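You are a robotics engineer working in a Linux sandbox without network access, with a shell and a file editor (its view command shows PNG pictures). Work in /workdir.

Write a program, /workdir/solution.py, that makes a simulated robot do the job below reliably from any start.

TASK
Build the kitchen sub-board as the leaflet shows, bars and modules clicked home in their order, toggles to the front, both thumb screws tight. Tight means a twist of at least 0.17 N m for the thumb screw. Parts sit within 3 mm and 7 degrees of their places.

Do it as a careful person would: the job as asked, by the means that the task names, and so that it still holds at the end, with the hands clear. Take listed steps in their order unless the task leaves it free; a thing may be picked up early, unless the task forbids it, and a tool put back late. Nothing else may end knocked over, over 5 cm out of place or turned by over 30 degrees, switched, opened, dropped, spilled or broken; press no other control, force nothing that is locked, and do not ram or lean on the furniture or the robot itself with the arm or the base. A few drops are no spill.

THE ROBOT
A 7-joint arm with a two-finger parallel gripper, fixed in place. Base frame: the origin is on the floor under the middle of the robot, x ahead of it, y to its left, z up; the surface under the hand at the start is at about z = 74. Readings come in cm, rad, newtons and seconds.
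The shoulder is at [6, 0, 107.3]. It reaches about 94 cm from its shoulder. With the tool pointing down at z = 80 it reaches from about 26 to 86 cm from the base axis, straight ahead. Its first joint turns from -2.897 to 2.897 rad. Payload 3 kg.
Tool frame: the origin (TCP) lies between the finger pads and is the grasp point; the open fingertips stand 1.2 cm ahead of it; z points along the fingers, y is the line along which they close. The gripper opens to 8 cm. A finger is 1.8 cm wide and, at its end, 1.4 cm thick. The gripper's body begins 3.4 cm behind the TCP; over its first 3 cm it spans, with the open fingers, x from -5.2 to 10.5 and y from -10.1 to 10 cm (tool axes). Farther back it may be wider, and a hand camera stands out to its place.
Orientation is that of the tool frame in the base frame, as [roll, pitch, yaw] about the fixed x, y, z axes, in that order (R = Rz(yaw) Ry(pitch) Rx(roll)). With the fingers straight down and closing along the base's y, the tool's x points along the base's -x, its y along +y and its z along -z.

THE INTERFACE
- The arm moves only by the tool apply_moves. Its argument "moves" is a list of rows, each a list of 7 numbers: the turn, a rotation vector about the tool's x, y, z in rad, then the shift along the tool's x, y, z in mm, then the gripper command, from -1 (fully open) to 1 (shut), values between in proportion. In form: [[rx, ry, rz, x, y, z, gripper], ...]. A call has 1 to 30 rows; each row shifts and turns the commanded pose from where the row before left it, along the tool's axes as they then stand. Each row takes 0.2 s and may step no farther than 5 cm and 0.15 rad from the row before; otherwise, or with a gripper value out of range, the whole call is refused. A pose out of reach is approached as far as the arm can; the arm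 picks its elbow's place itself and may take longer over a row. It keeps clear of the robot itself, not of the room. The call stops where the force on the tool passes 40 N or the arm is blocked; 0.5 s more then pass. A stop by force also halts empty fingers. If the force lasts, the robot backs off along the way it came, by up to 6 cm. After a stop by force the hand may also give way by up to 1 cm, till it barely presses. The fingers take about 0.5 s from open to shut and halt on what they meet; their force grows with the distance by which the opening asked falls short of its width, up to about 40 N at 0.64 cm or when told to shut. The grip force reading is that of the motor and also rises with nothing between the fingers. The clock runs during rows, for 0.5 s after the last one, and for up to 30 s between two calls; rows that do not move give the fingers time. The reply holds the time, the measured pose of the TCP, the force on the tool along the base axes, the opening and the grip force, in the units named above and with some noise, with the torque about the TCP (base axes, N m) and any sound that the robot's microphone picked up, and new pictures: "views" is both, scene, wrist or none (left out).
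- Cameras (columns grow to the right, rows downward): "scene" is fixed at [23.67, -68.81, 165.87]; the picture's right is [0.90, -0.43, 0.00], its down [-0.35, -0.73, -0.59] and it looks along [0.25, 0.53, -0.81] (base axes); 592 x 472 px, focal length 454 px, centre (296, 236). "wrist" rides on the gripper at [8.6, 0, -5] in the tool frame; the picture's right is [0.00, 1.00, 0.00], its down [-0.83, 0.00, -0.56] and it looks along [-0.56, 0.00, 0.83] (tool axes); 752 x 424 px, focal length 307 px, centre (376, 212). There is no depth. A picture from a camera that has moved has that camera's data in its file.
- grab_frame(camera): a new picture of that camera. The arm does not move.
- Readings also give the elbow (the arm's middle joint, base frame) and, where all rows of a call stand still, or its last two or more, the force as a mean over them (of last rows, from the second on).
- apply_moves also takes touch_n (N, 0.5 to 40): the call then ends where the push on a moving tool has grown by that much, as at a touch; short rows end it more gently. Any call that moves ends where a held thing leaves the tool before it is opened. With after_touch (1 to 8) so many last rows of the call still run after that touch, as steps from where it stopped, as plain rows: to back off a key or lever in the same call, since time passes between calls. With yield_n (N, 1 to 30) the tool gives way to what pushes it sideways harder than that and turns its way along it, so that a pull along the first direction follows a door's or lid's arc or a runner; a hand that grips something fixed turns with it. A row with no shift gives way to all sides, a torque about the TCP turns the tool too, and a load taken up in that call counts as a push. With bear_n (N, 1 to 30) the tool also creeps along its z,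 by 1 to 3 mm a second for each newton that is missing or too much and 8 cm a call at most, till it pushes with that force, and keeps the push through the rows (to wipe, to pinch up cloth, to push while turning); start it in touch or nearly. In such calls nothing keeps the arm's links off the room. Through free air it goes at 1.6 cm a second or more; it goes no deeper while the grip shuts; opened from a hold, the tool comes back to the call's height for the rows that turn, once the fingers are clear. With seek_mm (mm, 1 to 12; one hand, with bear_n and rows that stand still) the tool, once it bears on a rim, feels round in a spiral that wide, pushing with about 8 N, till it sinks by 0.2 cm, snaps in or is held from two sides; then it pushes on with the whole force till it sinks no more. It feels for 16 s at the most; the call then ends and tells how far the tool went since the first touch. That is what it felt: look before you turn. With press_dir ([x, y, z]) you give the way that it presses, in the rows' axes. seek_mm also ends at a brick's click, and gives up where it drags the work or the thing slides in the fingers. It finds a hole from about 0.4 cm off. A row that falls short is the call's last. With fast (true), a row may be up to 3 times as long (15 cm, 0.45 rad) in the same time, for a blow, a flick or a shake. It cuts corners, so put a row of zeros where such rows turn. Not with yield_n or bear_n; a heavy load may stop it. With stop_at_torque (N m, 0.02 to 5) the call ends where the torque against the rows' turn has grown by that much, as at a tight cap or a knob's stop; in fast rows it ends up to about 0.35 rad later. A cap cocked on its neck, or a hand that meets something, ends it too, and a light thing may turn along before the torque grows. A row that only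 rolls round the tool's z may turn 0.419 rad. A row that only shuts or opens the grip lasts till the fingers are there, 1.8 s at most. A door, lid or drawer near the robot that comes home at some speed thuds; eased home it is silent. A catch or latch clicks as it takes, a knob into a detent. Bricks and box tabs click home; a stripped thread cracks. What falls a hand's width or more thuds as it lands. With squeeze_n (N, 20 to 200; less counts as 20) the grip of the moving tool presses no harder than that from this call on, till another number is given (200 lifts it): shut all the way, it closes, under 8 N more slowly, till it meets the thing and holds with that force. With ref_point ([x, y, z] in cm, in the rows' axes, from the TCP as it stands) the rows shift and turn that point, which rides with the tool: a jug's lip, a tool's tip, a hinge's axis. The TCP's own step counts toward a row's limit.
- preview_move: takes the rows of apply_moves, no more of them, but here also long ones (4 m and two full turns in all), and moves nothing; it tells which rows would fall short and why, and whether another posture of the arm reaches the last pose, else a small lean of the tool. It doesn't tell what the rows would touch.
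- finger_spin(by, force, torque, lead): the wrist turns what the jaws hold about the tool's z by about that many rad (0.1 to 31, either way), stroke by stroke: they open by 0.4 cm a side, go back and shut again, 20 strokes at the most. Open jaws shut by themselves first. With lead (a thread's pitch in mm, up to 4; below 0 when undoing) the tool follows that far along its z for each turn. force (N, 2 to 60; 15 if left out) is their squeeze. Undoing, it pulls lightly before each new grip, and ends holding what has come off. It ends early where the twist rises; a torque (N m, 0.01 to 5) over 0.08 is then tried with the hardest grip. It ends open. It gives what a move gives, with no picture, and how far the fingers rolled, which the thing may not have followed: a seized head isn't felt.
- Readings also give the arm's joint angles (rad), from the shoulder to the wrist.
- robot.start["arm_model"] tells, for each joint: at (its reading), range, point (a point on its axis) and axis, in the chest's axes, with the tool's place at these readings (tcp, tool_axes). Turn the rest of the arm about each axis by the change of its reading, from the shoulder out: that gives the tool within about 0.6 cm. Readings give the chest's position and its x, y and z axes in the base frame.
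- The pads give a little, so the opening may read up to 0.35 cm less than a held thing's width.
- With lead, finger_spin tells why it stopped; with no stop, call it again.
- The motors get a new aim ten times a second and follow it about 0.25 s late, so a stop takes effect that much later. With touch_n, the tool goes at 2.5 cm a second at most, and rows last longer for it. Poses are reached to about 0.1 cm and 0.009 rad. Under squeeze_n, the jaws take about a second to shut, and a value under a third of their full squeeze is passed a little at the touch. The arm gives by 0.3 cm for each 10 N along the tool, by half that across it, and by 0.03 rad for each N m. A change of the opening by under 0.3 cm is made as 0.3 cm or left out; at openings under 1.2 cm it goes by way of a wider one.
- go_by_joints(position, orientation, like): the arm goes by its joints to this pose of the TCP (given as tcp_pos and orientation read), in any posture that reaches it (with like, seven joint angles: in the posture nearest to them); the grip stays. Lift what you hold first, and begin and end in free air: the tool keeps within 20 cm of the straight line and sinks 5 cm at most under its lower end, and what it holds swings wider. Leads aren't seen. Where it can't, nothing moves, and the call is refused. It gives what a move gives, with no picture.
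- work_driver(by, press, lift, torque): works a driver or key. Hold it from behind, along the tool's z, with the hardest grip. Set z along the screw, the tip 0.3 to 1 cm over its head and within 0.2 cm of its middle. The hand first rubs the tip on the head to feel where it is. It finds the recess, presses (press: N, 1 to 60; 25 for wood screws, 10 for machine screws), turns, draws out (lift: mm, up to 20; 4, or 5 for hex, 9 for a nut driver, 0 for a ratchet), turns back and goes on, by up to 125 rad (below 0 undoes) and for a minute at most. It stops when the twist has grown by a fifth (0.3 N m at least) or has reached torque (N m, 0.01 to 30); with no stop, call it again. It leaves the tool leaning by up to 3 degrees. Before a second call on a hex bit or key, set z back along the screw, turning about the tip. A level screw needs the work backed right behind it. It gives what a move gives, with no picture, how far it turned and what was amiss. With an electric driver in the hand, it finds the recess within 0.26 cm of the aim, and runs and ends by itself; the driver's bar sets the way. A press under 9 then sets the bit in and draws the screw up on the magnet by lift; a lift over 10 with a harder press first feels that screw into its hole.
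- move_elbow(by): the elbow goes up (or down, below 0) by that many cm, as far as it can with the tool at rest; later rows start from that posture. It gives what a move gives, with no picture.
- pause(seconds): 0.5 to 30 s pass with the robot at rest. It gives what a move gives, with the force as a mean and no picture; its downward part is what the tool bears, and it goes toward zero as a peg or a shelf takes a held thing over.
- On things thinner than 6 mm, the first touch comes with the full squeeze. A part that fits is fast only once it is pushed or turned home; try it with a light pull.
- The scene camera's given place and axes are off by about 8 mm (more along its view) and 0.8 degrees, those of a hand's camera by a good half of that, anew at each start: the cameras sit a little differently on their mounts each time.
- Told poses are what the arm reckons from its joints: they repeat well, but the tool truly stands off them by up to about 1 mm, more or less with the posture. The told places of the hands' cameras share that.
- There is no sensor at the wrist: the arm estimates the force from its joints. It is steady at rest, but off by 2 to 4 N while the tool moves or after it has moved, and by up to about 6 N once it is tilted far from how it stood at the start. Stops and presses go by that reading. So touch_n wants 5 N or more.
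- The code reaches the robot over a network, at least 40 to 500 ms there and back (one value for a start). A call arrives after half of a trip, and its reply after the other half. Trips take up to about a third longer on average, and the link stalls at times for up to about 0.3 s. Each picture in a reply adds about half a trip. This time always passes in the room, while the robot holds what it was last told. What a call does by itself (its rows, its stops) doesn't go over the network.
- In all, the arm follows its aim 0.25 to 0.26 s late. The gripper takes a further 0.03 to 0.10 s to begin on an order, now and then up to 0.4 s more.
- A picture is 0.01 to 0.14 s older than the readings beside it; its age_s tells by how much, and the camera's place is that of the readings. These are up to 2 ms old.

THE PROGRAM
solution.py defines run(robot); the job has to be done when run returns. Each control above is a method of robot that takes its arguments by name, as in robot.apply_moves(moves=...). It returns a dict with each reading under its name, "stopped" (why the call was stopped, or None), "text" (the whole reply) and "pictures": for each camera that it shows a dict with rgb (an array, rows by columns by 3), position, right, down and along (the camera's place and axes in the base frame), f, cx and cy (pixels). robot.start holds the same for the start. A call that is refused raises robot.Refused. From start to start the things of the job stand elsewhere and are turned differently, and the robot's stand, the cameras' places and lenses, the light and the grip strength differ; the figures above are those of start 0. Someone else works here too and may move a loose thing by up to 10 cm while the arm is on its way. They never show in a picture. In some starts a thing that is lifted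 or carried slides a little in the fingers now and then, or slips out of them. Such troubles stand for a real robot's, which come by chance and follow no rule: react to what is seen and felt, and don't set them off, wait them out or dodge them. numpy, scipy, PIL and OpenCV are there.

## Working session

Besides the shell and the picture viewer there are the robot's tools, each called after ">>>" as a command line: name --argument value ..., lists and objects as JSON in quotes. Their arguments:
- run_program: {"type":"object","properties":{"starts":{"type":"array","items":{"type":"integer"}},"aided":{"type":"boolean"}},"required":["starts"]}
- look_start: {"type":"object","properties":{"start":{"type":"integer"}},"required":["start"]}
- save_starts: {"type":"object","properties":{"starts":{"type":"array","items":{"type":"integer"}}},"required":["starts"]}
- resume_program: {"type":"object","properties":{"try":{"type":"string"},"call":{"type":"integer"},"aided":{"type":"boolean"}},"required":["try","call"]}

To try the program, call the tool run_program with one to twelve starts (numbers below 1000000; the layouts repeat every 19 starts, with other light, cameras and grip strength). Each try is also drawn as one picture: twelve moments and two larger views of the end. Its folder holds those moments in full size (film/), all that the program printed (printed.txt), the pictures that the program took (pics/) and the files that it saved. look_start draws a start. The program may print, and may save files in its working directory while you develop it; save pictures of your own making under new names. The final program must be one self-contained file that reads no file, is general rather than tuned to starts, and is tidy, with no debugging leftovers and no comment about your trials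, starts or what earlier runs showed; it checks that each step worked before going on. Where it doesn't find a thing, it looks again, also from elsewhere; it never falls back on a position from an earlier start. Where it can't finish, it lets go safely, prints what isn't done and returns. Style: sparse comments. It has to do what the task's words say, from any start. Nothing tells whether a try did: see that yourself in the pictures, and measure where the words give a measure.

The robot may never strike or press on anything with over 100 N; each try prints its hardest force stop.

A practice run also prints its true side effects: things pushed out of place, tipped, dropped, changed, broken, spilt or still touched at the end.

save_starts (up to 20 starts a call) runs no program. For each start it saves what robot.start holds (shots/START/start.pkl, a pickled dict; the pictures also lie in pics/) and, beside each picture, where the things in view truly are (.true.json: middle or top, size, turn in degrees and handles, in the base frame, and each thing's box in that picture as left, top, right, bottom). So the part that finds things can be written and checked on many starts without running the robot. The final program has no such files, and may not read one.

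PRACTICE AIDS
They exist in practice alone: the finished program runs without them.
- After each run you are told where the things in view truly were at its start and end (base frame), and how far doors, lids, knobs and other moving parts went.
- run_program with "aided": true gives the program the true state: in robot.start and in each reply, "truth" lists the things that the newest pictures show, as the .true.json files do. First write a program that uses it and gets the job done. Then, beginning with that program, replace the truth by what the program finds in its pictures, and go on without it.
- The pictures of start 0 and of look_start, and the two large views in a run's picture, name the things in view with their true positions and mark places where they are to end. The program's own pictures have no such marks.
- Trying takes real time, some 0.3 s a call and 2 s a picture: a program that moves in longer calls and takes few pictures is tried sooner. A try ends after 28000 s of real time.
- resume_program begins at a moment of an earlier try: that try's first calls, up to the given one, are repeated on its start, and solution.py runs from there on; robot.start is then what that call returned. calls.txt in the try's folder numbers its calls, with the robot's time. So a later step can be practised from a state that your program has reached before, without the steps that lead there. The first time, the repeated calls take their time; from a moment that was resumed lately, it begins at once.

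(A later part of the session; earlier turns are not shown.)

```bash
cd /workdir/dev; cat a_geom.py b_parts.py
```

```text
"""Builds the kitchen sub-board. Lengths are in cm; poses are 4 x 4 matrices in the base frame."""
import collections
import functools
import itertools

import cv2
import numpy as np
from scipy import ndimage
from scipy.spatial.transform import Rotation

TABLE = 74.0
X, Y, Z = np.eye(3)
WOOD, WHITE, BLACK, RED, ORANGE, YELLOW, GREEN, BLUE, PURPLE, METAL, OTHER = range(11)


class Trouble(Exception):
    """A step did not work."""


# ---------------------------------------------------------------- geometry

def unit(v):
    return np.asarray(v, float) / np.linalg.norm(v)


def rot(vector):
    return Rotation.from_rotvec(vector).as_matrix()


def rotvec(R):
    return Rotation.from_matrix(R).as_rotvec()


def pose(p=(0, 0, 0), R=None):
    T = np.eye(4)
    T[:3, 3] = p
    if R is not None:
        T[:3, :3] = R
    return T


def flat(x, y, z, yaw=0.0):
    return pose((x, y, z), rot(Z * yaw))


def inv(T):
    return pose(-T[:3, :3].T @ T[:3, 3], T[:3, :3].T)


def squared(T):
    """The pose without the rounding errors that products heap up."""
    return pose(T[:3, 3], rot(rotvec(T[:3, :3])))


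def upright(up):
    """The least turn that makes this direction point up."""
    axis = np.cross(up, Z)
    return rot((unit(axis) if np.linalg.norm(axis) > 1e-6 else X) * np.arccos(np.clip(up[2], -1, 1)))


def carry(T, points):
    return np.asarray(points) @ T[:3, :3].T + T[:3, 3]


def shifted(T, by):
    return pose(T[:3, 3] + by, T[:3, :3])


def turned(T, vector, about):
    return pose(about) @ pose(R=rot(vector)) @ pose(-np.asarray(about)) @ T


def angle_between(A, B):
    return np.arccos(np.clip((np.trace(A[:3, :3].T @ B[:3, :3]) - 1) / 2, -1, 1))


def heading(v):
    return np.arctan2(v[1], v[0])


def wrap(a):
    return (a + np.pi) % (2 * np.pi) - np.pi


CORNERS = np.array(list(itertools.product((0, 1), repeat=3)), float)


class Shape:
    """Boxes (x0, x1, y0, y1, z0, z1, colour), upright rounds (x, y, r, z0, z1, colour) and painted marks."""

    def __init__(self, boxes=(), rounds=(), marks=()):
        cubes = list(boxes) + [(x - r, x + r, y - r, y + r, a, b, c) for x, y, r, a, b, c in rounds] + list(marks)
        table = np.array(cubes, float)
        spans = np.sort(table[:, :6].reshape(-1, 3, 2), axis=2)
        self.lo, self.hi = spans[..., 0], spans[..., 1]
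        self.colour = table[:, 6].astype(int)
        self.solids = len(boxes) + len(rounds)
        self.round = np.zeros(len(table), bool)
        self.round[len(boxes):self.solids] = True
        self.low, self.high = self.lo[:self.solids].min(0), self.hi[:self.solids].max(0)
        self.middle = (self.low + self.high) / 2
        self.radius = np.linalg.norm(self.high - self.low) / 2
        self.corners = self.low + CORNERS * (self.high - self.low)
        self._edges = None

    def lowest(self, T):
        half, up = (self.hi - self.lo)[:self.solids] / 2, np.abs(T[2, :3])
        drop = np.where(self.round[:self.solids], half[:, 0] * np.hypot(*up[:2]) + half[:, 2] * up[2], half @ up)
        return (carry(T, self.lo[:self.solids] + half)[:, 2] - drop).min()

    def colour_at(self, points):
        found = np.full(len(points), -1)
        for lo, hi, colour, is_round in zip(self.lo, self.hi, self.colour, self.round):
            inside = ((points > lo) & (points < hi)).all(1)
            if is_round:
                inside &= np.linalg.norm(points[:, :2] - (lo + hi)[:2] / 2, axis=1) < (hi[0] - lo[0]) / 2
            found[inside] = colour
        return found

    def cast(self, origin, rays):
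        """Depth and colour of the first surface on each ray."""
        rays = np.where(np.abs(rays) < 1e-9, 1e-9, rays)
        slope = np.ascontiguousarray((1 / rays).T)
        depth, colour = np.full(len(rays), np.inf), np.full(len(rays), -1)
        for lo, hi, paint, is_round in zip(self.lo - origin, self.hi - origin, self.colour, self.round):
            a, b = lo[:, None] * slope, hi[:, None] * slope
            near, far = np.minimum(a, b), np.maximum(a, b)
            if is_round:
                centre, square = (lo + hi)[:2] / 2, (rays[:, :2] ** 2).sum(1)
                mid = rays[:, :2] @ centre / square
                half = mid ** 2 - (centre @ centre - (hi[0] - lo[0]) ** 2 / 4) / square
                half = np.sign(half) * np.sqrt(np.abs(half))
                near[:2], far[:2] = mid - half, mid + half
            near, far = near.max(0), far.min(0)
            hit = (near < far) & (near > 0) & (near < depth)
            depth[hit], colour[hit] = near[hit], paint
        return depth, colour

    def edges(self, eye):
        """Points on the outer edges, and on the outlines of rounds as seen from `eye`, with their directions."""
        step = np.clip(self.radius / 25, 0.12, 0.4)
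        if self._edges is None:
            self._edges = self.trace_edges(step)
        points, along = self._edges
        for lo, hi in zip(self.lo[self.round], self.hi[self.round]):
            centre, r = (lo + hi)[:2] / 2, (hi - lo)[0] / 2
            aside = np.arccos(r / max(r, np.linalg.norm(eye[:2] - centre)))
            outline = [(*(centre + r * np.array([np.cos(a), np.sin(a)])), z) for z in np.arange(lo[2] + 0.1, hi[2], step)
                       for a in heading(eye[:2] - centre) + np.array([-aside, aside])]
            if outline:
                points, along = np.vstack([points, outline]), np.vstack([along, np.tile(Z, (len(outline), 1))])
        return points, along

    def trace_edges(self, step):
        owner, share, along, side = [], [], [], []
        for k, size in enumerate(self.hi - self.lo):
            if self.round[k]:
                turn = np.linspace(0, 2 * np.pi, max(12, int(np.pi * size[0] / step)), endpoint=False)
                radial = np.c_[np.cos(turn), np.sin(turn), 0 * turn]
                lines = [((radial + (1, 1, 2 * level)) / 2, np.cross(Z, radial), radial) for level in (0, 1)]
            else:
                lines = []
                for axis in np.flatnonzero(size > 0.25):
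                    n = max(2, int(size[axis] / step))
                    for corner in CORNERS[CORNERS[:, axis] == 0]:
                        u = corner + np.eye(3)[axis] * ((np.arange(n) + 0.5) / n)[:, None]
                        lines.append((u, np.tile(np.eye(3)[axis], (n, 1)), np.tile(np.eye(3)[axis - 1], (n, 1))))
            for u, direction, across in lines:
                owner += [k] * len(u)
                share.append(u), along.append(direction), side.append(across)
        owner, share, along, side = np.array(owner), np.vstack(share), np.vstack(along), np.vstack(side)
        points = self.lo[owner] + share * (self.hi - self.lo)[owner]
        third = np.cross(along, side)
        around = np.array([self.colour_at(points + 0.004 * (a * side + b * third))
                           for a, b in itertools.product((-1, 1), repeat=2)])
        filled = (around >= 0).sum(0)
        two_colours = np.where(around < 0, 99, around).min(0) != around.max(0)
        painted = owner >= self.solids
        keep = np.flatnonzero(np.where(painted, filled == 1, (filled % 2 == 1) | ((filled == 2) & two_colours)))
        keep = keep[np.unique(np.round(points[keep] / step * 1.5), axis=0, return_index=True)[1]]
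        return points[keep], along[keep]


# ---------------------------------------------------------------- the parts
# Each part's frame: origin under its middle, x along the rail, y to the back, z up.

def both(make):
    return [item for s in (-1, 1) for item in make(s)]


def module_shape(w, colour, socket):
    boxes = both(lambda s: [(-w, w, 1.79 * s, 4.09 * s, 0, 0.5, WHITE)])
    marks = [(-0.4, 0.4, -4.13, -4.09, 0.95, 1.85, ORANGE)]
    if socket:
        boxes += [(-w, w, -4.09, 4.09, 0.5, 3.02, WHITE)]
        boxes += both(lambda s: [(-w, w, 2.28 * s, 4.09 * s, 3.02, 4.39, WHITE)])
    else:
        boxes += [(-w, w, -4.09, 4.09, 0.5, 4.39, WHITE), (-w, w, -2.24, 2.24, 4.39, 6.59, WHITE)]
    if colour is not None:
        boxes += [(0.34 - w, w - 0.34, -1.67, -0.93, 6.59, 7.37, colour)]
        marks += [(0.12 - w, w - 0.12, -2.09, 0.7, 6.59, 6.61, colour)]
    return Shape(boxes, marks=marks)


PEGS = [(-5.5, 5.84), (5.19, 5.84)]
HOLES = (-2.8, 2.8)
POSTS = [(-12.0, -6.2), (12.0, 6.2)]
NOTCHES = [(-5.5, -8.15), (5.5, -8.15), (-5.5, 8.15), (5.5, 8.15)]
FLOOR, RAIL_SEAT, WALL_TOP, FIN_TOP = 1.6, 1.82, 4.18, 2.8


def case_shape():
    boxes = [(-15, 15, -9.75, 9.75, 0, 1.12, OTHER), (-13.5, 13.5, -8.3, 8.3, 1.12, FLOOR, WHITE),
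             (-11.13, 11.13, -1.7, 1.7, 2.22, 2.32, WHITE), (-10.8, 10.8, -3.6, -2.41, FLOOR, 1.75, ORANGE)]
    boxes += both(lambda s: [(13.2 * s, 13.5 * s, -8.3, 8.3, FLOOR, WALL_TOP, WHITE),
                             (-13.5, 13.5, 8 * s, 8.3 * s, FLOOR, 2.08, WHITE)])
    boxes += both(lambda s: [(a, b, 8 * s, 8.3 * s, 2.08, WALL_TOP, WHITE)
                             for a, b in ((-13.5, -6.635), (-4.365, 4.365), (6.635, 13.5))])
    boxes += [(x - 0.085, x + 0.085, -3.4, -2.6, 1.75, FIN_TOP - 0.02, ORANGE) for x in np.arange(-9.9, 10, 1.8)]
    rounds = [(x, y, 0.68, FLOOR, 6.38, WHITE) for x, y in POSTS] + [(x, y, 0.24, 6.38, 6.39, BLACK) for x, y in POSTS]
    rounds += both(lambda s: [(x + 2.8 * s, y, 0.25, FLOOR, FLOOR + 0.75, WHITE) for x, y in PEGS])
    marks = [(x - 2, x + 2, y - 0.4, y + 0.4, FLOOR, FLOOR + 0.01, colour)
             for (x, y), colour in zip(PEGS, (BLUE, GREEN))]
    return Shape(boxes, rounds, marks)


def cover_shape():
    boxes = both(lambda s: [(-13.5, 13.5, 2.32 * s, 8.3 * s, 2.42, 2.48, WHITE),
                            (10.85 * s, 13.5 * s, -2.32, 2.32, 2.42, 2.48, WHITE),
                            (-13.5, 13.5, 8 * s, 8.3 * s, 0, 2.42, WHITE),
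                            (13.2 * s, 13.5 * s, -8, 8, 0, 2.42, WHITE),
                            (-2.96, 2.96, 5.13 * s, 5.85 * s, 2.48, 3.85, WHITE)])
    return Shape(boxes, [(x, y, 0.29, 2.48, 2.49, BLACK) for x, y in POSTS])


class Kind:
    """A type of part. `ups` are its own directions that may point up when it rests. `same` are turns that
    leave it as it was, `alike` a half turn that only its marks give away. `pinches` are boxes that the
    fingers may take along an axis; `perch` is its height in a holder."""

    def __init__(self, name, shape, count=1, ups=(Z,), same=(), alike=None, pinches=(), perch=None):
        self.name, self.shape, self.count, self.pinches, self.perch = name, shape, count, pinches, perch
        self.ups = [unit(up) for up in ups]
        self.same = [np.eye(4)] + [turned(np.eye(4), turn, shape.middle) for turn in same]
        self.alike = None if alike is None else turned(np.eye(4), alike * np.pi, shape.middle)

    def resting(self, up):
        """Its pose on the plane z = 0 with that side up and its middle over the origin."""
        R = upright(up)
        middle = R @ self.shape.middle
        return pose((-middle[0], -middle[1], -self.shape.lowest(pose(R=R))), R)

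    def rests(self):
        return ([pose(Z * self.perch)] if self.perch else []) + [self.resting(up) for up in self.ups]


class Thing:
    """Something in the room; `merit` tells how well the pictures showed it when it was found."""

    def __init__(self, kind, T, merit=0.0):
        self.kind, self.shape, self.T, self.merit = kind, kind.shape, T, min(merit, 0.6)
        self.fitted = False
        self.facing_known = kind.alike is None

    @property
    def middle(self):
        return carry(self.T, self.shape.middle)

    @property
    def body(self):
        return self.shape, self.T


def module(name, units, colour=None, count=1, socket=False):
    w = 0.9 * units - 0.03
    if socket:
        pinches = both(lambda s: [(-w, w, 2.28 * s, 4.09 * s, 3.02, 4.39, 1)])
        pinches += [(-w, w, -4.09, 4.09, 0.5, 3.02, axis) for axis in (0, 2)]
    else:
        pinches = [(-w, w, -2.24, 2.24, 4.39, 6.59, 1)] + [(-w, w, -2.24, 2.24, 0.5, 6.59, axis) for axis in (0, 2)]
    plain = colour is None
    return Kind(name, module_shape(w, colour, socket), count, (Z, X, -X, Y, -Y) + (-Z,) * plain,
                alike=Z if plain else None, pinches=pinches)


def bar(name, colour):
    brass = (-3.79, 3.79, -0.41, 0.41, 1.79, 2.36)
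    shape = Shape([(-3.99, 3.99, -0.69, 0.69, 0, 1.79, colour), brass + (YELLOW,)], marks=[brass[:4] + (2.36, 2.37, METAL)])
    pinches = [(-3.99, 3.99, -0.69, 0.69, 0, 1.79, 1), brass + (1,), brass[:4] + (0, 2.36, 2)]
    return Kind(name, shape, 1, (Z, Y, X, -Z), HALF_TURN, pinches=pinches)


def whole(x, y, z, axes):
    return [(-x, x, -y, y, 0, z, axis) for axis in axes]


HALF_TURN = [Z * np.pi]
CASE = Kind('case', case_shape())
LEAFLET = Kind('leaflet', Shape([(-21, 21, -14.85, 14.85, 0, 0.15, WHITE)]), ups=[(0, 0.866, 0.5)])
LEGEND = Kind('picture of the finished row', Shape(
    [(0.55 * k - 3.3, 0.55 * k - 2.75, -0.47, 0.47, 0, 0.15, colour) for k, colour in enumerate(
        (RED, RED, BLACK, BLACK, ORANGE, PURPLE, YELLOW, BLUE, YELLOW, BLUE, GREEN))]), ups=LEAFLET.ups)
BLOCK = Kind('screw block', Shape([(-4.85, 4.85, -1.6, 1.6, 0, 1.98, WOOD)],
                                  [(x, 0, 0.26, 1.98, 1.99, BLACK) for x in HOLES]), same=HALF_TURN)
COVER = Kind('cover', cover_shape(), same=HALF_TURN,
             pinches=[(-2.96, 2.96, -5.85, -5.13, 2.48, 3.85, 1)])
GROMMET = Kind('grommet', Shape(both(lambda s: [(-1.43, 1.43, 0.2 * s, 0.49 * s, 0, 2.47, BLACK)])
                                + [(-1.09, 1.09, -0.2, 0.2, 0.38, 2.47, BLACK)]),
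               4, (Z, Y, X, -Z), HALF_TURN, pinches=whole(1.43, 0.49, 2.47, (1, 0, 2)))
NEUTRAL, EARTH = bar('neutral bar', BLUE), bar('earth bar', GREEN)
MAIN, SAFETY = module('main switch', 2, RED), module('safety switch', 2, BLACK)
CARRIER, BLANK = module('surge carrier', 1, socket=True), module('blank module', 1)
C32, C20 = module('32 A breaker', 1, PURPLE), module('20 A breaker', 1, YELLOW, 2)
C16, C10 = module('16 A breaker', 1, BLUE, 2), module('10 A breaker', 1, GREEN)
CARTRIDGE = Kind('surge cartridge', Shape([(-0.84, 0.84, -2.24, 2.24, 0, 3.57, ORANGE)],
                                          marks=[(-0.5, 0.5, -0.4, 0.4, 3.57, 3.59, GREEN)]),
                 1, (Z, X, Y, -Z), HALF_TURN, Y, whole(0.84, 2.24, 3.57, (1, 0, 2)))
SCREW = Kind('thumb screw', Shape(rounds=[(0, 0, 1.22, 1.6, 2.6, BLACK), (0, 0, 0.55, 1.2, 1.6, BLACK),
                                          (0, 0, 0.2, 0, 1.2, WHITE)]),
             2, (Z, -Z, (1.6, 0, 1.02), X), [Z * k * np.pi / 6 for k in range(1, 12)],
             pinches=[(-0.3, 0.3, -1.22, 1.22, 1.6, 2.6, 1), (-0.1, 0.1, -0.2, 0.2, 0, 1.2, 1)], perch=0.8)
LOOSE = [COVER, MAIN, C32, C20, C16, C10, SAFETY, CARTRIDGE, NEUTRAL, EARTH, BLANK, CARRIER, GROMMET, SCREW]

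# How a part goes in: the height at which it enters its guides, the height that shows it is in them, how far it keeps
# off its neighbour till then, the push (N) while it is held, the most that the hand may lean, whether it clicks,
# and where the fingertips can press it home.
Fit = collections.namedtuple('Fit', 'entry inside aside force lean clicks spot')
FITS = {GROMMET: Fit(2.54, 1.0, 0, 15, 0.1, False, (0, 0, 2.47)), COVER: Fit(1.85, 0.6, 0, 8, 0.6, False, (0, 3.6, 2.48)),
        SCREW: Fit(1.2, 0.68, 0, 6, 0.63, False, None), CARRIER: Fit(0.98, 0.35, 0.4, 28, 0.1, True, (0.35, 0, 3.02)),
        CARTRIDGE: Fit(1.37, 0.9, 0.4, 28, 0.1, True, (0.35, 0, 3.57)),
        **dict.fromkeys((NEUTRAL, EARTH), Fit(0.75, 0.4, 0, 8, 0.1, True, (0, 0, 2.37))),
        **dict.fromkeys((MAIN, SAFETY, C32, C20, C16, C10, BLANK), Fit(0.98, 0.35, 0.4, 28, 0.1, True, (0.3, 0.9, 6.6)))}


class Step:
    """A place in the case's frame, with the thing that fills it and how the work on it has gone."""

    def __init__(self, kind, place):
        self.kind, self.place, self.thing = kind, place, None
        self.felt_home, self.presses, self.moves = False, 0, 0

    @property
    def done(self):
        return self.thing is not None and self.thing.fitted


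def leaflet_steps():
    """What goes where, in the leaflet's order."""
    steps = [(GROMMET, pose((x, y, 1.64))) for x, y in NOTCHES]
    steps += [(kind, pose((x, y, FLOOR))) for kind, (x, y) in zip((NEUTRAL, EARTH), PEGS)]
    left = -10.8
    for kind in (MAIN, SAFETY, CARRIER, C32, C20, C16, C20, C16, C10, BLANK):
        half = kind.shape.high[0] + 0.03
        steps.append((kind, pose((left + half, 0, RAIL_SEAT))))
        if kind is CARRIER:
            steps.append((CARTRIDGE, pose((left + half, 0, RAIL_SEAT + 3.02))))
        left += 2 * half
    steps += [(COVER, pose((0, 0, WALL_TOP)))] + [(SCREW, pose((x, y, 5.46))) for x, y in POSTS]
    return [Step(*step) for step in steps]
```

```bash
cd /workdir/dev; cat c_view.py d_find.py
```

```text
# ---------------------------------------------------------------- pictures

# Colour, then mean and spread of red over blue, green excess and brightness (logs, from the table's own).
SHADES = np.array([
    (WOOD, 0.00, 0.000, 0.00, 0.06, 0.020, 0.25), (WOOD, 0.10, 0.020, -0.60, 0.10, 0.030, 0.40),
    (WHITE, -0.53, -0.040, 0.50, 0.06, 0.020, 0.25), (WHITE, -0.42, -0.035, 0.05, 0.09, 0.020, 0.28),
    (BLACK, -0.56, -0.055, -0.85, 0.07, 0.025, 0.25), (BLACK, -0.35, -0.060, -1.50, 0.22, 0.040, 0.38),
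    (ORANGE, 0.58, -0.050, -0.35, 0.22, 0.045, 0.45), (ORANGE, 1.15, 0.130, -0.35, 0.30, 0.100, 0.40),
    (YELLOW, 0.42, 0.240, 0.15, 0.20, 0.080, 0.35), (YELLOW, 1.20, 0.620, 0.15, 0.35, 0.150, 0.40),
    (GREEN, -0.72, 0.580, 0.00, 0.15, 0.170, 0.35), (GREEN, -0.30, 0.530, -0.75, 0.16, 0.130, 0.35),
    (BLUE, -1.42, -0.100, -0.30, 0.24, 0.040, 0.35), (BLUE, -1.10, -0.140, -1.00, 0.18, 0.040, 0.30),
    (RED, 0.55, -0.600, -0.85, 0.28, 0.130, 0.35), (PURPLE, -0.80, -0.520, -0.55, 0.10, 0.140, 0.40)])


def tones(rgb):
    logs = np.log(cv2.GaussianBlur(rgb.astype(np.float32), (0, 0), 0.7) + 4)
    r, g, b = np.moveaxis(logs, 2, 0)
    tone = np.dstack([r - b, g - (r + b) / 2, g])
    some = tone[::3, ::3].reshape(-1, 3)
    wooden = (some[:, 0] > 0.45) & (some[:, 0] < 1.0) & (np.abs(some[:, 1] - 0.055) < 0.07) & (some[:, 2] > 4)
    if wooden.sum() < 300:
        return tone - np.float32((0.63, 0.055, 4.8))
    return tone - np.median(some[wooden], axis=0)


def colour_odds(rgb):
    tone = tones(rgb)
    odds = np.zeros((OTHER + 1,) + rgb.shape[:2], np.float32)
    for shade in SHADES.astype(np.float32):
        distance = (((tone - shade[1:4]) / shade[4:]) ** 2).sum(2)
        odds[int(shade[0])] += (1 + distance / 6) ** -4.5 / shade[4:].prod()
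    odds /= odds.sum(0)
    odds[METAL] = odds[[WHITE, YELLOW, ORANGE]].sum(0)
    return odds


def sample(image, uv, outside=0.0):
    shape = uv.shape[:-1]
    uv = uv.reshape(-1, 2).astype(np.float32)
    grid = np.resize(uv, (len(uv) // 1024 + 1, 1024, 2)) if len(uv) else np.zeros((1, 1024, 2), np.float32)
    values = cv2.remap(image, grid, None, cv2.INTER_LINEAR, borderValue=(outside,) * 4)
    return values.reshape((-1,) + image.shape[2:])[:len(uv)].reshape(shape + image.shape[2:])


class View:
    """A picture with its camera; `mount` is the camera's true pose in its told frame."""

    def __init__(self, picture, mount, tool=None):
        self.rgb = np.asarray(picture['rgb'])
        self.image = cv2.GaussianBlur(self.rgb.astype(np.float32) / 255, (0, 0), 0.6)
        self.odds = colour_odds(self.rgb)
        axes = np.array([picture['right'], picture['down'], picture['along']], float).T
        self.told = squared(pose(picture['position'], axes)) if tool is None else tool @ CAMERA
        self.mount, self.tool = mount, tool
        self.f, self.centre = picture['f'], np.array([picture['cx'], picture['cy']]) - 0.5
        self.clear = self.whole = np.pad(np.ones(np.array(self.rgb.shape[:2]) - 4, np.float32), 2)
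        self.opening = None

    def hide_fingers(self, margin):
        self.clear, fingers = self.whole.copy(), finger_shape(self.opening)
        for lo, hi in zip(fingers.lo - margin, fingers.hi + margin):
            uv = self.project(lo + CORNERS * (hi - lo), CAMERA @ self.mount)
            cv2.fillConvexPoly(self.clear, cv2.convexHull(np.round(uv).astype(np.int32)), 0)

    @property
    def camera(self):
        return self.told @ self.mount

    def project(self, points, camera=None):
        local = carry(inv(self.camera if camera is None else camera), points)
        return local[..., :2] / np.maximum(local[..., 2:], 0.5) * self.f + self.centre

    def rays(self, uv):
        return np.c_[(uv - self.centre) / self.f, np.ones(len(uv))] @ self.camera[:3, :3].T

    def cast(self, scene, uv):
        """Depth, colour and number in `scene` of what each pixel should show."""
        rays, origin = self.rays(uv), self.camera[:3, 3]
        depth = np.where(rays[:, 2] < -1e-3, (TABLE - origin[2]) / np.minimum(rays[:, 2], -1e-3), np.inf)
        colour, owner = np.full(len(uv), WOOD), np.full(len(uv), -1)
        for k, (shape, T) in enumerate(scene):
            box = self.project(carry(T, shape.corners))
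            near = np.flatnonzero(((uv > box.min(0) - 1) & (uv < box.max(0) + 1)).all(1))
            if len(near):
                reach, paint = shape.cast(carry(inv(T), origin), rays[near] @ T[:3, :3])
                front = reach < depth[near]
                near = near[front]
                depth[near], colour[near], owner[near] = reach[front], paint[front], k
        return depth, colour, owner

    def match(self, shape, T, others, reach):
        """Pairs the visible edge points of a shape with edges found within `reach` pixels of them."""
        camera = self.camera
        points, along = shape.edges(carry(inv(T), camera[:3, 3]))
        world = carry(T, points)
        uv = self.project(world)
        ids = np.flatnonzero(sample(self.clear, uv) > 0.99)
        scene = [(shape, T)] + list(others)
        depth = (world[ids] - camera[:3, 3]) @ camera[:3, 2]
        ids = ids[(self.cast(scene, uv[ids])[0] > depth - 0.06) & (depth > 2)]
        tangent = self.project(world[ids] + 0.1 * along[ids] @ T[:3, :3].T) - uv[ids]
        length = np.linalg.norm(tangent, axis=1)
        long_enough = length > 0.03 * self.f / np.linalg.norm(world[ids] - camera[:3, 3], axis=1)
        ids, tangent = ids[long_enough], (tangent / np.maximum(length, 1e-9)[:, None])[long_enough]
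        uv, normal = uv[ids], tangent[:, ::-1] * (1, -1)
        steps = np.arange(-np.ceil(reach) - 2, np.ceil(reach) + 2.1, 0.5)
        line = uv[:, None] + steps[:, None] * normal[:, None]
        profile = sum(sample(self.image, line + k * tangent[:, None]) for k in (-1, 0, 1)) / 3
        slope = np.linalg.norm(profile[:, 5:-3] - profile[:, 3:-5], axis=2)
        slope /= profile.mean((1, 2))[:, None] + 0.1
        peak = np.zeros(slope.shape, bool)
        peak[:, 1:-1] = (slope[:, 1:-1] >= slope[:, :-2]) & (slope[:, 1:-1] > slope[:, 2:])
        clear = sample(self.clear, line)
        peak &= (clear[:, 8:] > 0.99) & (clear[:, :-8] > 0.99)
        before, after = (self.cast(scene, uv + k * normal)[1] for k in (-1.2, 1.2))
        agree = np.ones(slope.shape)
        for colour in np.unique(np.r_[before, after]):
            if colour != OTHER:
                odds = 0.1 + 0.9 * sample(self.odds[colour], line)
                agree[before == colour] *= odds[before == colour, :-8]
                agree[after == colour] *= odds[after == colour, 8:]
        steps = steps[4:-4]
        merit = peak * slope / (slope + 0.15) * np.sqrt(agree) * np.exp(-(steps / reach) ** 2)
        best = np.clip(merit.argmax(1), 1, len(steps) - 2)
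        rows = np.arange(len(ids))
        a, b, c = (slope[rows, best + k] for k in (-1, 0, 1))
        offset = steps[best] + 0.25 * (a - c) / np.minimum(a - 2 * b + c, -1e-6)
        weight = peak[rows, best] * b / (b + 0.15) * np.sqrt(agree[rows, best]) * (b > 0.03)
        weight *= np.where(before == after, 0.6, 1.0)
        offset = np.clip(offset, -reach - 1, reach + 1)
        return Match(self, ids, points[ids], uv + offset[:, None] * normal, normal, weight)


class Match:
    def __init__(self, view, ids, points, found, normal, weight):
        self.view, self.ids, self.points, self.found, self.normal, self.weight = view, ids, points, found, normal, weight

    def misses(self, T, camera=None):
        return ((self.view.project(carry(T, self.points), camera) - self.found) * self.normal).sum(1)


def robust_fit(misses, weight, spread, scale, start=None):
    """Steps that bring `misses` to zero; outliers count little and `spread` is each step's likely size."""
    spread = np.asarray(spread, float)
    x = np.zeros(len(spread)) if start is None else np.array(start, float)
    at = misses(x)
    jacobian = np.array([(misses(x + 1e-4 * d) - at) / 1e-4 for d in np.eye(len(x))]).T
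    step = np.zeros(len(x))
    for _ in range(8):
        trust = weight / (1 + ((at + jacobian @ step) / scale) ** 2) ** 2 / scale ** 2 / 4
        normal = jacobian.T @ (jacobian * trust[:, None]) + np.diag(spread ** -2)
        step = np.linalg.solve(normal, -jacobian.T @ (trust * at) - x / spread ** 2)
    return x + step


# ---------------------------------------------------------------- finding things

class Plan:
    """The pictures laid onto level planes over a patch of the table."""

    def __init__(self, views, frame, half, cell):
        self.views, self.cell = views, cell
        self.corner = frame @ pose((-half[0], -half[1], 0))
        self.size = int(2 * half[0] / cell), int(2 * half[1] / cell)
        self.maps = {}

    def lay(self, view, image, height):
        plane = inv(view.camera) @ shifted(self.corner, Z * height)
        lens = np.array([[view.f, 0, view.centre[0]], [0, view.f, view.centre[1]], [0, 0, 1]])
        H = lens @ np.c_[plane[:3, :2] * self.cell, plane[:3, 3]]
        laid = cv2.warpPerspective(image, H, self.size, flags=cv2.WARP_INVERSE_MAP | cv2.INTER_LINEAR)
        ahead = H[2, 0] * np.arange(self.size[0]) + H[2, 1] * np.arange(self.size[1])[:, None] + H[2, 2]
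        return laid * np.where(ahead > 2, (30 / np.maximum(ahead, 15)) ** 2, 0).astype(np.float32)

    def share(self, colour, height):
        """How much the views show that colour at each spot, and under None how well they see the spot."""
        key = colour, round(height / self.cell)
        if key not in self.maps:
            total = sum(self.lay(v, v.clear if colour is None else v.clear * v.odds[colour], key[1] * self.cell)
                        for v in self.views)
            self.maps[key] = total if colour is None else total / (self.share(None, height) + 0.005)
        return self.maps[key]

    def cells(self, points):
        return carry(inv(self.corner), points)[..., :2] / self.cell

    def footprint(self, shape, T):
        mask = np.zeros(self.size[::-1], np.uint8)
        cv2.fillConvexPoly(mask, cv2.convexHull(np.round(self.cells(carry(T, shape.corners))).astype(np.int32)), 1)
        return mask > 0

    def table(self):
        wood = cv2.morphologyEx((self.share(WOOD, 0) > 0.6).astype(np.uint8), cv2.MORPH_OPEN, np.ones((9, 9)))
        return cv2.fillConvexPoly(np.zeros_like(wood), cv2.convexHull(cv2.findNonZero(wood)), 1) > 0

    def spots(self):
        """A grid of points on the table, each with its distance from the edge."""
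        inside = ndimage.distance_transform_edt(np.pad(self.table(), 1))[1:-1, 1:-1] * self.cell
        stride = int(2.5 / self.cell)
        rows, columns = (stride * k for k in np.nonzero(inside[::stride, ::stride]))
        return np.c_[carry(self.corner, np.c_[columns, rows, 0 * rows] * self.cell)[:, :2], inside[rows, columns]]

    def guesses(self, kind, rest, count, taken=False, swing=np.pi):
        """The likeliest poses of a kind that rests so, with scores up to 1."""
        groups, anchor = stencil(kind.shape, rest)
        found = self.share(groups[0][0], anchor[2])
        stride = 2 if kind.shape.radius > 3 else 1
        rows, columns = (stride * k for k in np.nonzero(((found > 0.3) & np.logical_not(taken))[::stride, ::stride]))
        if not len(rows):
            return []
        turns = np.arange(-swing, swing, np.clip(0.5 / kind.shape.radius, 0.07, 0.17))
        scores = np.ones((len(turns), len(rows)), np.float32)
        pad = int(2 * kind.shape.radius / self.cell) + 8
        width = self.size[0] + 2 * pad
        index = (rows + pad) * width + columns + pad
        padded = {}
        for colour, weight, points in groups:
            total = np.zeros_like(scores)
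            for x, y, z in points - (anchor[0], anchor[1], 0):
                key = colour, round(z / self.cell)
                if key not in padded:
                    seen = self.share(None, z) > 0.005
                    value = self.share(colour, z) if colour >= 0 else 1 - self.share(-colour, z)
                    padded[key] = np.pad(np.where(seen, value, 0.4), pad, constant_values=0.4).ravel()
                spot = (x + 1j * y) * np.exp(1j * turns) / self.cell
                step = (np.round(spot.imag) * width + np.round(spot.real)).astype(int)
                total += padded[key][index + step[:, None]]
            scores *= (total / len(points) + 0.02) ** weight
        best, turn = scores.max(0), turns[scores.argmax(0)]
        out = []
        while len(out) < count and best.max() > 0.3:
            k = best.argmax()
            T = self.corner @ flat(columns[k] * self.cell, rows[k] * self.cell, 0, turn[k]) \
                @ pose((-anchor[0], -anchor[1], 0)) @ rest
            out.append((float(best[k]), T))
            best[np.hypot(rows - rows[k], columns - columns[k]) * self.cell < 0.45 * kind.shape.radius + 0.5] = 0
        return out


def stencil(shape, rest):
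    """Spots on a shape's top by colour, rarest first, and spots around it (under minus its main colour)."""
    step = np.clip(shape.radius / 20, 0.12, 0.25) if shape.radius < 20 else 1.2
    line = np.arange(-shape.radius - 2, shape.radius + 2, step)
    spots = np.stack(np.meshgrid(line, line), 2)
    eye = np.array([0, 0, 3000.0])
    rays = np.c_[spots.reshape(-1, 2) / eye[2], -np.ones(len(line) ** 2)]
    depth, colour = shape.cast(carry(inv(rest), eye), rays @ rest[:3, :3])
    height, colour = (eye[2] - depth).reshape(len(line), -1), colour.reshape(len(line), -1)
    gap, nearest = ndimage.distance_transform_edt(colour < 0, return_indices=True)
    points = np.dstack([spots, height[tuple(nearest)]])
    areas = sorted(((colour == c).sum(), c) for c in np.unique(colour) if 0 <= c < OTHER)
    areas = [(area, c) for area, c in areas if area > max(0.3 / step ** 2, 0.005 * areas[-1][0])]
    weights = np.array([area for area, _ in areas]) ** 0.25

    def some(mask):
        return points[mask][np.random.default_rng(0).permutation(mask.sum())[:40]]

    groups = [(c, 0.6 * w / weights.sum(), some(colour == c)) for (_, c), w in zip(areas, weights)]
    margin = 0.3 + 0.03 * shape.radius
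    groups.append((-areas[-1][1], 0.4, some((gap * step > margin) & (gap * step < 2 * margin + step))))
    inner = ndimage.distance_transform_edt(colour == areas[0][1]) - 0.01 * np.linalg.norm(spots, axis=2)
    return groups, points[np.unravel_index(inner.argmax(), inner.shape)]


def views_of(views, point, count):
    """The nearest views that have the point in the clear."""
    good = [v for v in views if sample(v.clear, v.project(point[None]))[0] > 0.5]
    return sorted(good, key=lambda v: np.linalg.norm(v.camera[:3, 3] - point))[:count]


LEVEL, FREE, SNUG = (1, 1, 1e-5, 1e-6, 1e-6, 0.3), (1, 1, 1, 0.3, 0.3, 0.3), (0.15, 0.15, 0.3, 0.02, 0.02, 0.02)


def support_of(misses, weight):
    return float((np.minimum(weight / 0.25, 1) * np.exp(-(misses / 0.9) ** 2)).mean())


def refine(shape, T, views, others=(), reaches=(6, 3, 1.5), spread=LEVEL, frame=None):
    """Fits a pose to the edges in the views; also gives the share of its edges that were met.
    `spread` is how far it may shift and turn in `frame` (by default level, at its middle)."""
    frame, x = pose(carry(T, shape.middle)) if frame is None else frame, np.zeros(6)
    local = inv(frame) @ T

    def moved(step):
        return frame @ pose(step[:3], rot(step[3:])) @ local

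    def misses(step):
        now = moved(step)
        return np.concatenate([m.misses(now) for m in matches])

    for reach in reaches:
        matches = [v.match(shape, moved(x), others, reach) for v in views]
        weight = np.concatenate([m.weight for m in matches] + [[]])
        if len(weight) < 12:
            return T, 0.0
        x = robust_fit(misses, weight, spread, reach / 2.5, x)
    return moved(x), support_of(misses(x), weight)


def pixels_of(view, bodies, most=2500):
    corners = np.vstack([view.project(carry(T, shape.corners)) for shape, T in bodies])
    low = np.maximum(corners.min(0), 0).astype(int)
    high = np.minimum(corners.max(0) + 1, view.clear.shape[::-1]).astype(int)
    stride = max(1, int(np.sqrt(np.prod(np.maximum(high - low, 0)) / most)))
    rows, columns = (k.ravel() for k in np.mgrid[low[1]:max(high[1], low[1]):stride, low[0]:max(high[0], low[0]):stride])
    return np.c_[columns, rows][view.clear[rows, columns] > 0], stride


def agreement(shape, T, views, others=(), unseen=0.0):
    """How well the pixels that the shape should fill have its colours (0 to 1); `unseen` if there are hardly any."""
    hits, counts = np.zeros(OTHER + 1), np.zeros(OTHER + 1)
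    for view in views:
        uv = pixels_of(view, [(shape, T)])[0]
        _, colour, owner = view.cast([(shape, T)] + list(others), uv)
        own = owner == 0
        hits += np.bincount(colour[own], view.odds[colour[own], uv[own, 1], uv[own, 0]], OTHER + 1)
        counts += np.bincount(colour[own], minlength=OTHER + 1)
    weights = counts[:OTHER] ** 0.4
    if counts.sum() < (200 if unseen else 1):
        return unseen
    return float((weights * hits[:OTHER] / (counts[:OTHER] + 1e-6)).sum() / (weights.sum() + 1e-6))


def preference(first, second, views, others=(), most=12000):
    """Area in cm2 that speaks for the first body against the second where they would look different."""
    total = 0.0
    for view in views:
        uv, stride = pixels_of(view, [first, second], most)
        (depth, a, _), (_, b, _) = (view.cast([body] + list(others), uv) for body in (first, second))
        differ = (a != b) & np.isfinite(depth)
        u, v = uv[differ].T
        total += ((view.odds[a[differ], v, u] - view.odds[b[differ], v, u]) * (depth[differ] * stride / view.f) ** 2).sum()
    return total


PAD_EDGES = [((0.875, 4.25, 0.935), (0.875, 4.7, 0.935)), ((0.875, 4.94, -0.4), (0.875, 4.94, 0.9)),
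             ((-0.7, 4.803, -0.6), (0.7, 4.803, -0.6)), ((-0.801, 4.1, -0.6), (-0.801, 4.7, -0.6))]


def align_pads(views, mount):
    """Shifts the hand camera's mount (in place) until the dark pads of the open fingers show where they should."""
    view, grey = views[0], np.median([v.image.mean(2) for v in views], axis=0)
    steps, lines = np.arange(-9, 9.1, 0.25), []
    for ends, side in itertools.product(PAD_EDGES, (-1, 1)):
        points = np.vstack([np.linspace(*ends, 12), (0.5, 4.5, -0.2)]) * (1, side, 1)
        uv = view.project(points, CAMERA @ mount)
        normal = unit(uv[-2] - uv[0])[::-1] * (1, -1)
        normal *= np.sign(normal @ (uv[0] - uv[-1]))
        profile = sample(grey, uv[:-1, None] + steps[:, None] * normal).mean(0)
        rise = profile[4:] - profile[:-4]
        peak = np.maximum(rise - rise.max() / 2, 0) * (np.abs(np.arange(len(rise)) - rise.argmax()) < 8)
        lines.append((points[5], uv[5] + normal * (peak @ steps[2:-2]) / (peak.sum() + 1e-9), normal))
    points, found, normals = map(np.array, zip(*lines))

    def misses(step):
        return ((view.project(points, CAMERA @ shifted(mount, step)) - found) * normals).sum(1)

    step = None
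    for scale in (4, 1):
        step = robust_fit(misses, np.full(len(points), 20), (0.1,) * 3, scale, step)
    note('pads', 10 * step, misses(step))  # dev
    mount[:] = shifted(mount, step)


def calibrate(case, views, mount, reaches, play=0.7):
    """Fits the case's pose and the hand camera's mount (in place) together; `play` bounds the shift at the fingers."""
    first, x = mount.copy(), np.zeros(12)

    def unpack(step):
        return (shifted(turned(case, step[3:6], case[:3, 3]), step[:3]),
                inv(CAMERA) @ pose(step[6:9], rot(step[9:])) @ CAMERA @ first)

    def misses(step):
        T, fix = unpack(step)
        return np.concatenate([m.misses(T, m.view.told @ fix) for m in matches])

    for reach in reaches:
        matches = [v.match(CASE.shape, unpack(x)[0], (), reach) for v in views]
        weight = np.concatenate([m.weight for m in matches])
        x = robust_fit(misses, weight, (1, 1, 0.1, 0.001, 0.001, 0.05) + (play,) * 3 + (0.02,) * 3, reach / 2.5, x)
        mount[:] = unpack(x)[1]
    return unpack(x)[0], support_of(misses(x), weight)


def find_leaflet(case, views):
    """Finds the leaflet by its picture of the row that is to be built, then by its outline."""
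    plan = Plan(views, case @ pose((0, 28, 0)), (55, 20), 0.15)
    best = None, 0.0
    for _, guess in plan.guesses(LEGEND, shifted(LEGEND.resting(LEGEND.ups[0]), 3.75 * Z), 3, swing=0.7):
        guess = refine(LEGEND.shape, guess, views, reaches=(3, 2))[0] @ pose((-15.11, 10.56, 0))
        found = refine(LEAFLET.shape, guess, views, (), (20, 14, 9, 5, 2.5), (1, 1, 0.1, 0.003, 0.003, 0.1))
        best = max(best, found, key=lambda fit: fit[1])
    return best


def appraise(kind, T, views, others, spread=LEVEL):
    """Fits a guess; gives its merit (0 to 1) and pose."""
    near = views_of(views, carry(T, kind.shape.middle), 5 if spread is LEVEL else 6)
    reach = (7 if spread is FREE else 4) * (1 if kind.shape.radius < 8 else 2)
    T, support = refine(kind.shape, T, near, others, (reach, max(4, 0.6 * reach), 2.5, 1.5), spread)
    return (support * agreement(kind.shape, T, near, others) if support > 0.2 else 0.0), T


def polish(kind, fit, views, others):
    """Tries nearby poses, in case the fit has caught on the wrong edges."""
    for _ in range(3):
        merit, T = fit
        middle = carry(T, kind.shape.middle)
        level = [axis * (1, 1, 0) for axis in T[:3, :3].T if abs(axis[2]) < 0.75]
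        starts = [shifted(T, axis * by) for axis in level for by in (-1.2, -0.5, 0.5, 1.2)]
        if kind.shape.radius < 3:
            starts += [turned(T, Z * by, middle) for by in np.arange(1, 10) * np.pi / 5]
        fit = max([fit] + [appraise(kind, start, views, others) for start in starts], key=lambda f: f[0])
        if fit[0] < merit + 0.03:
            break
    return fit


def facing(kind, T, views, others):
    """Of the poses that differ only in their marks the likelier, and the area in cm2 that speaks for it."""
    other = T @ kind.alike
    near = views_of(views, carry(T, kind.shape.middle), 12)
    vote = preference((kind.shape, T), (kind.shape, other), near, others)
    return (T, vote) if vote > 0 else (other, -vote)


def overlaps(shape, T, others):
    inner = carry(T, shape.middle + 0.7 * ((shape.lo + shape.hi)[:shape.solids] / 2 - shape.middle))
    return any((np.abs(carry(inv(S), inner) - s.middle) < (s.high - s.low) / 2).all(1).any()
               for s, S in others if s is not BLOCK.shape)


def search(kind, plan, others, count, taken=False):
    """The best poses for that many things of a kind, with their merits."""
    for shape, T in others:
        if shape is not BLOCK.shape:
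            taken = taken | plan.footprint(shape, T)
    fits = [appraise(kind, T, plan.views, others) for k, rest in enumerate(kind.rests())
            for _, T in plan.guesses(kind, rest, count + (1 if k > 2 else 4 if kind.shape.radius > 2.5 else 8), taken)]
    found = []
    for fit in sorted(fits, key=lambda f: -f[0]):
        around = list(others) + [(kind.shape, T) for _, T in found]
        if len(found) < count and fit[0] > 0.08 and not overlaps(kind.shape, fit[1], around):
            fit = polish(kind, fit, plan.views, around) if fit[0] < 0.6 else fit
            if fit[0] > 0.28 and not overlaps(kind.shape, fit[1], around):
                found.append(fit)
    return found


def block_under(screws, views, others):
    """The wooden block, from the screws that stand in it."""
    best = None, 0.3
    for T in screws:
        for turn in np.arange(0, 2 * np.pi, 0.15):
            guess = flat(*T[:2, 3], TABLE, turn) @ pose((HOLES[0], 0, 0))
            near = views_of(views, guess[:3, 3], 5)
            best = max(best, refine(BLOCK.shape, guess, near, others, (3, 1.5)), key=lambda fit: fit[1])
    return best
```

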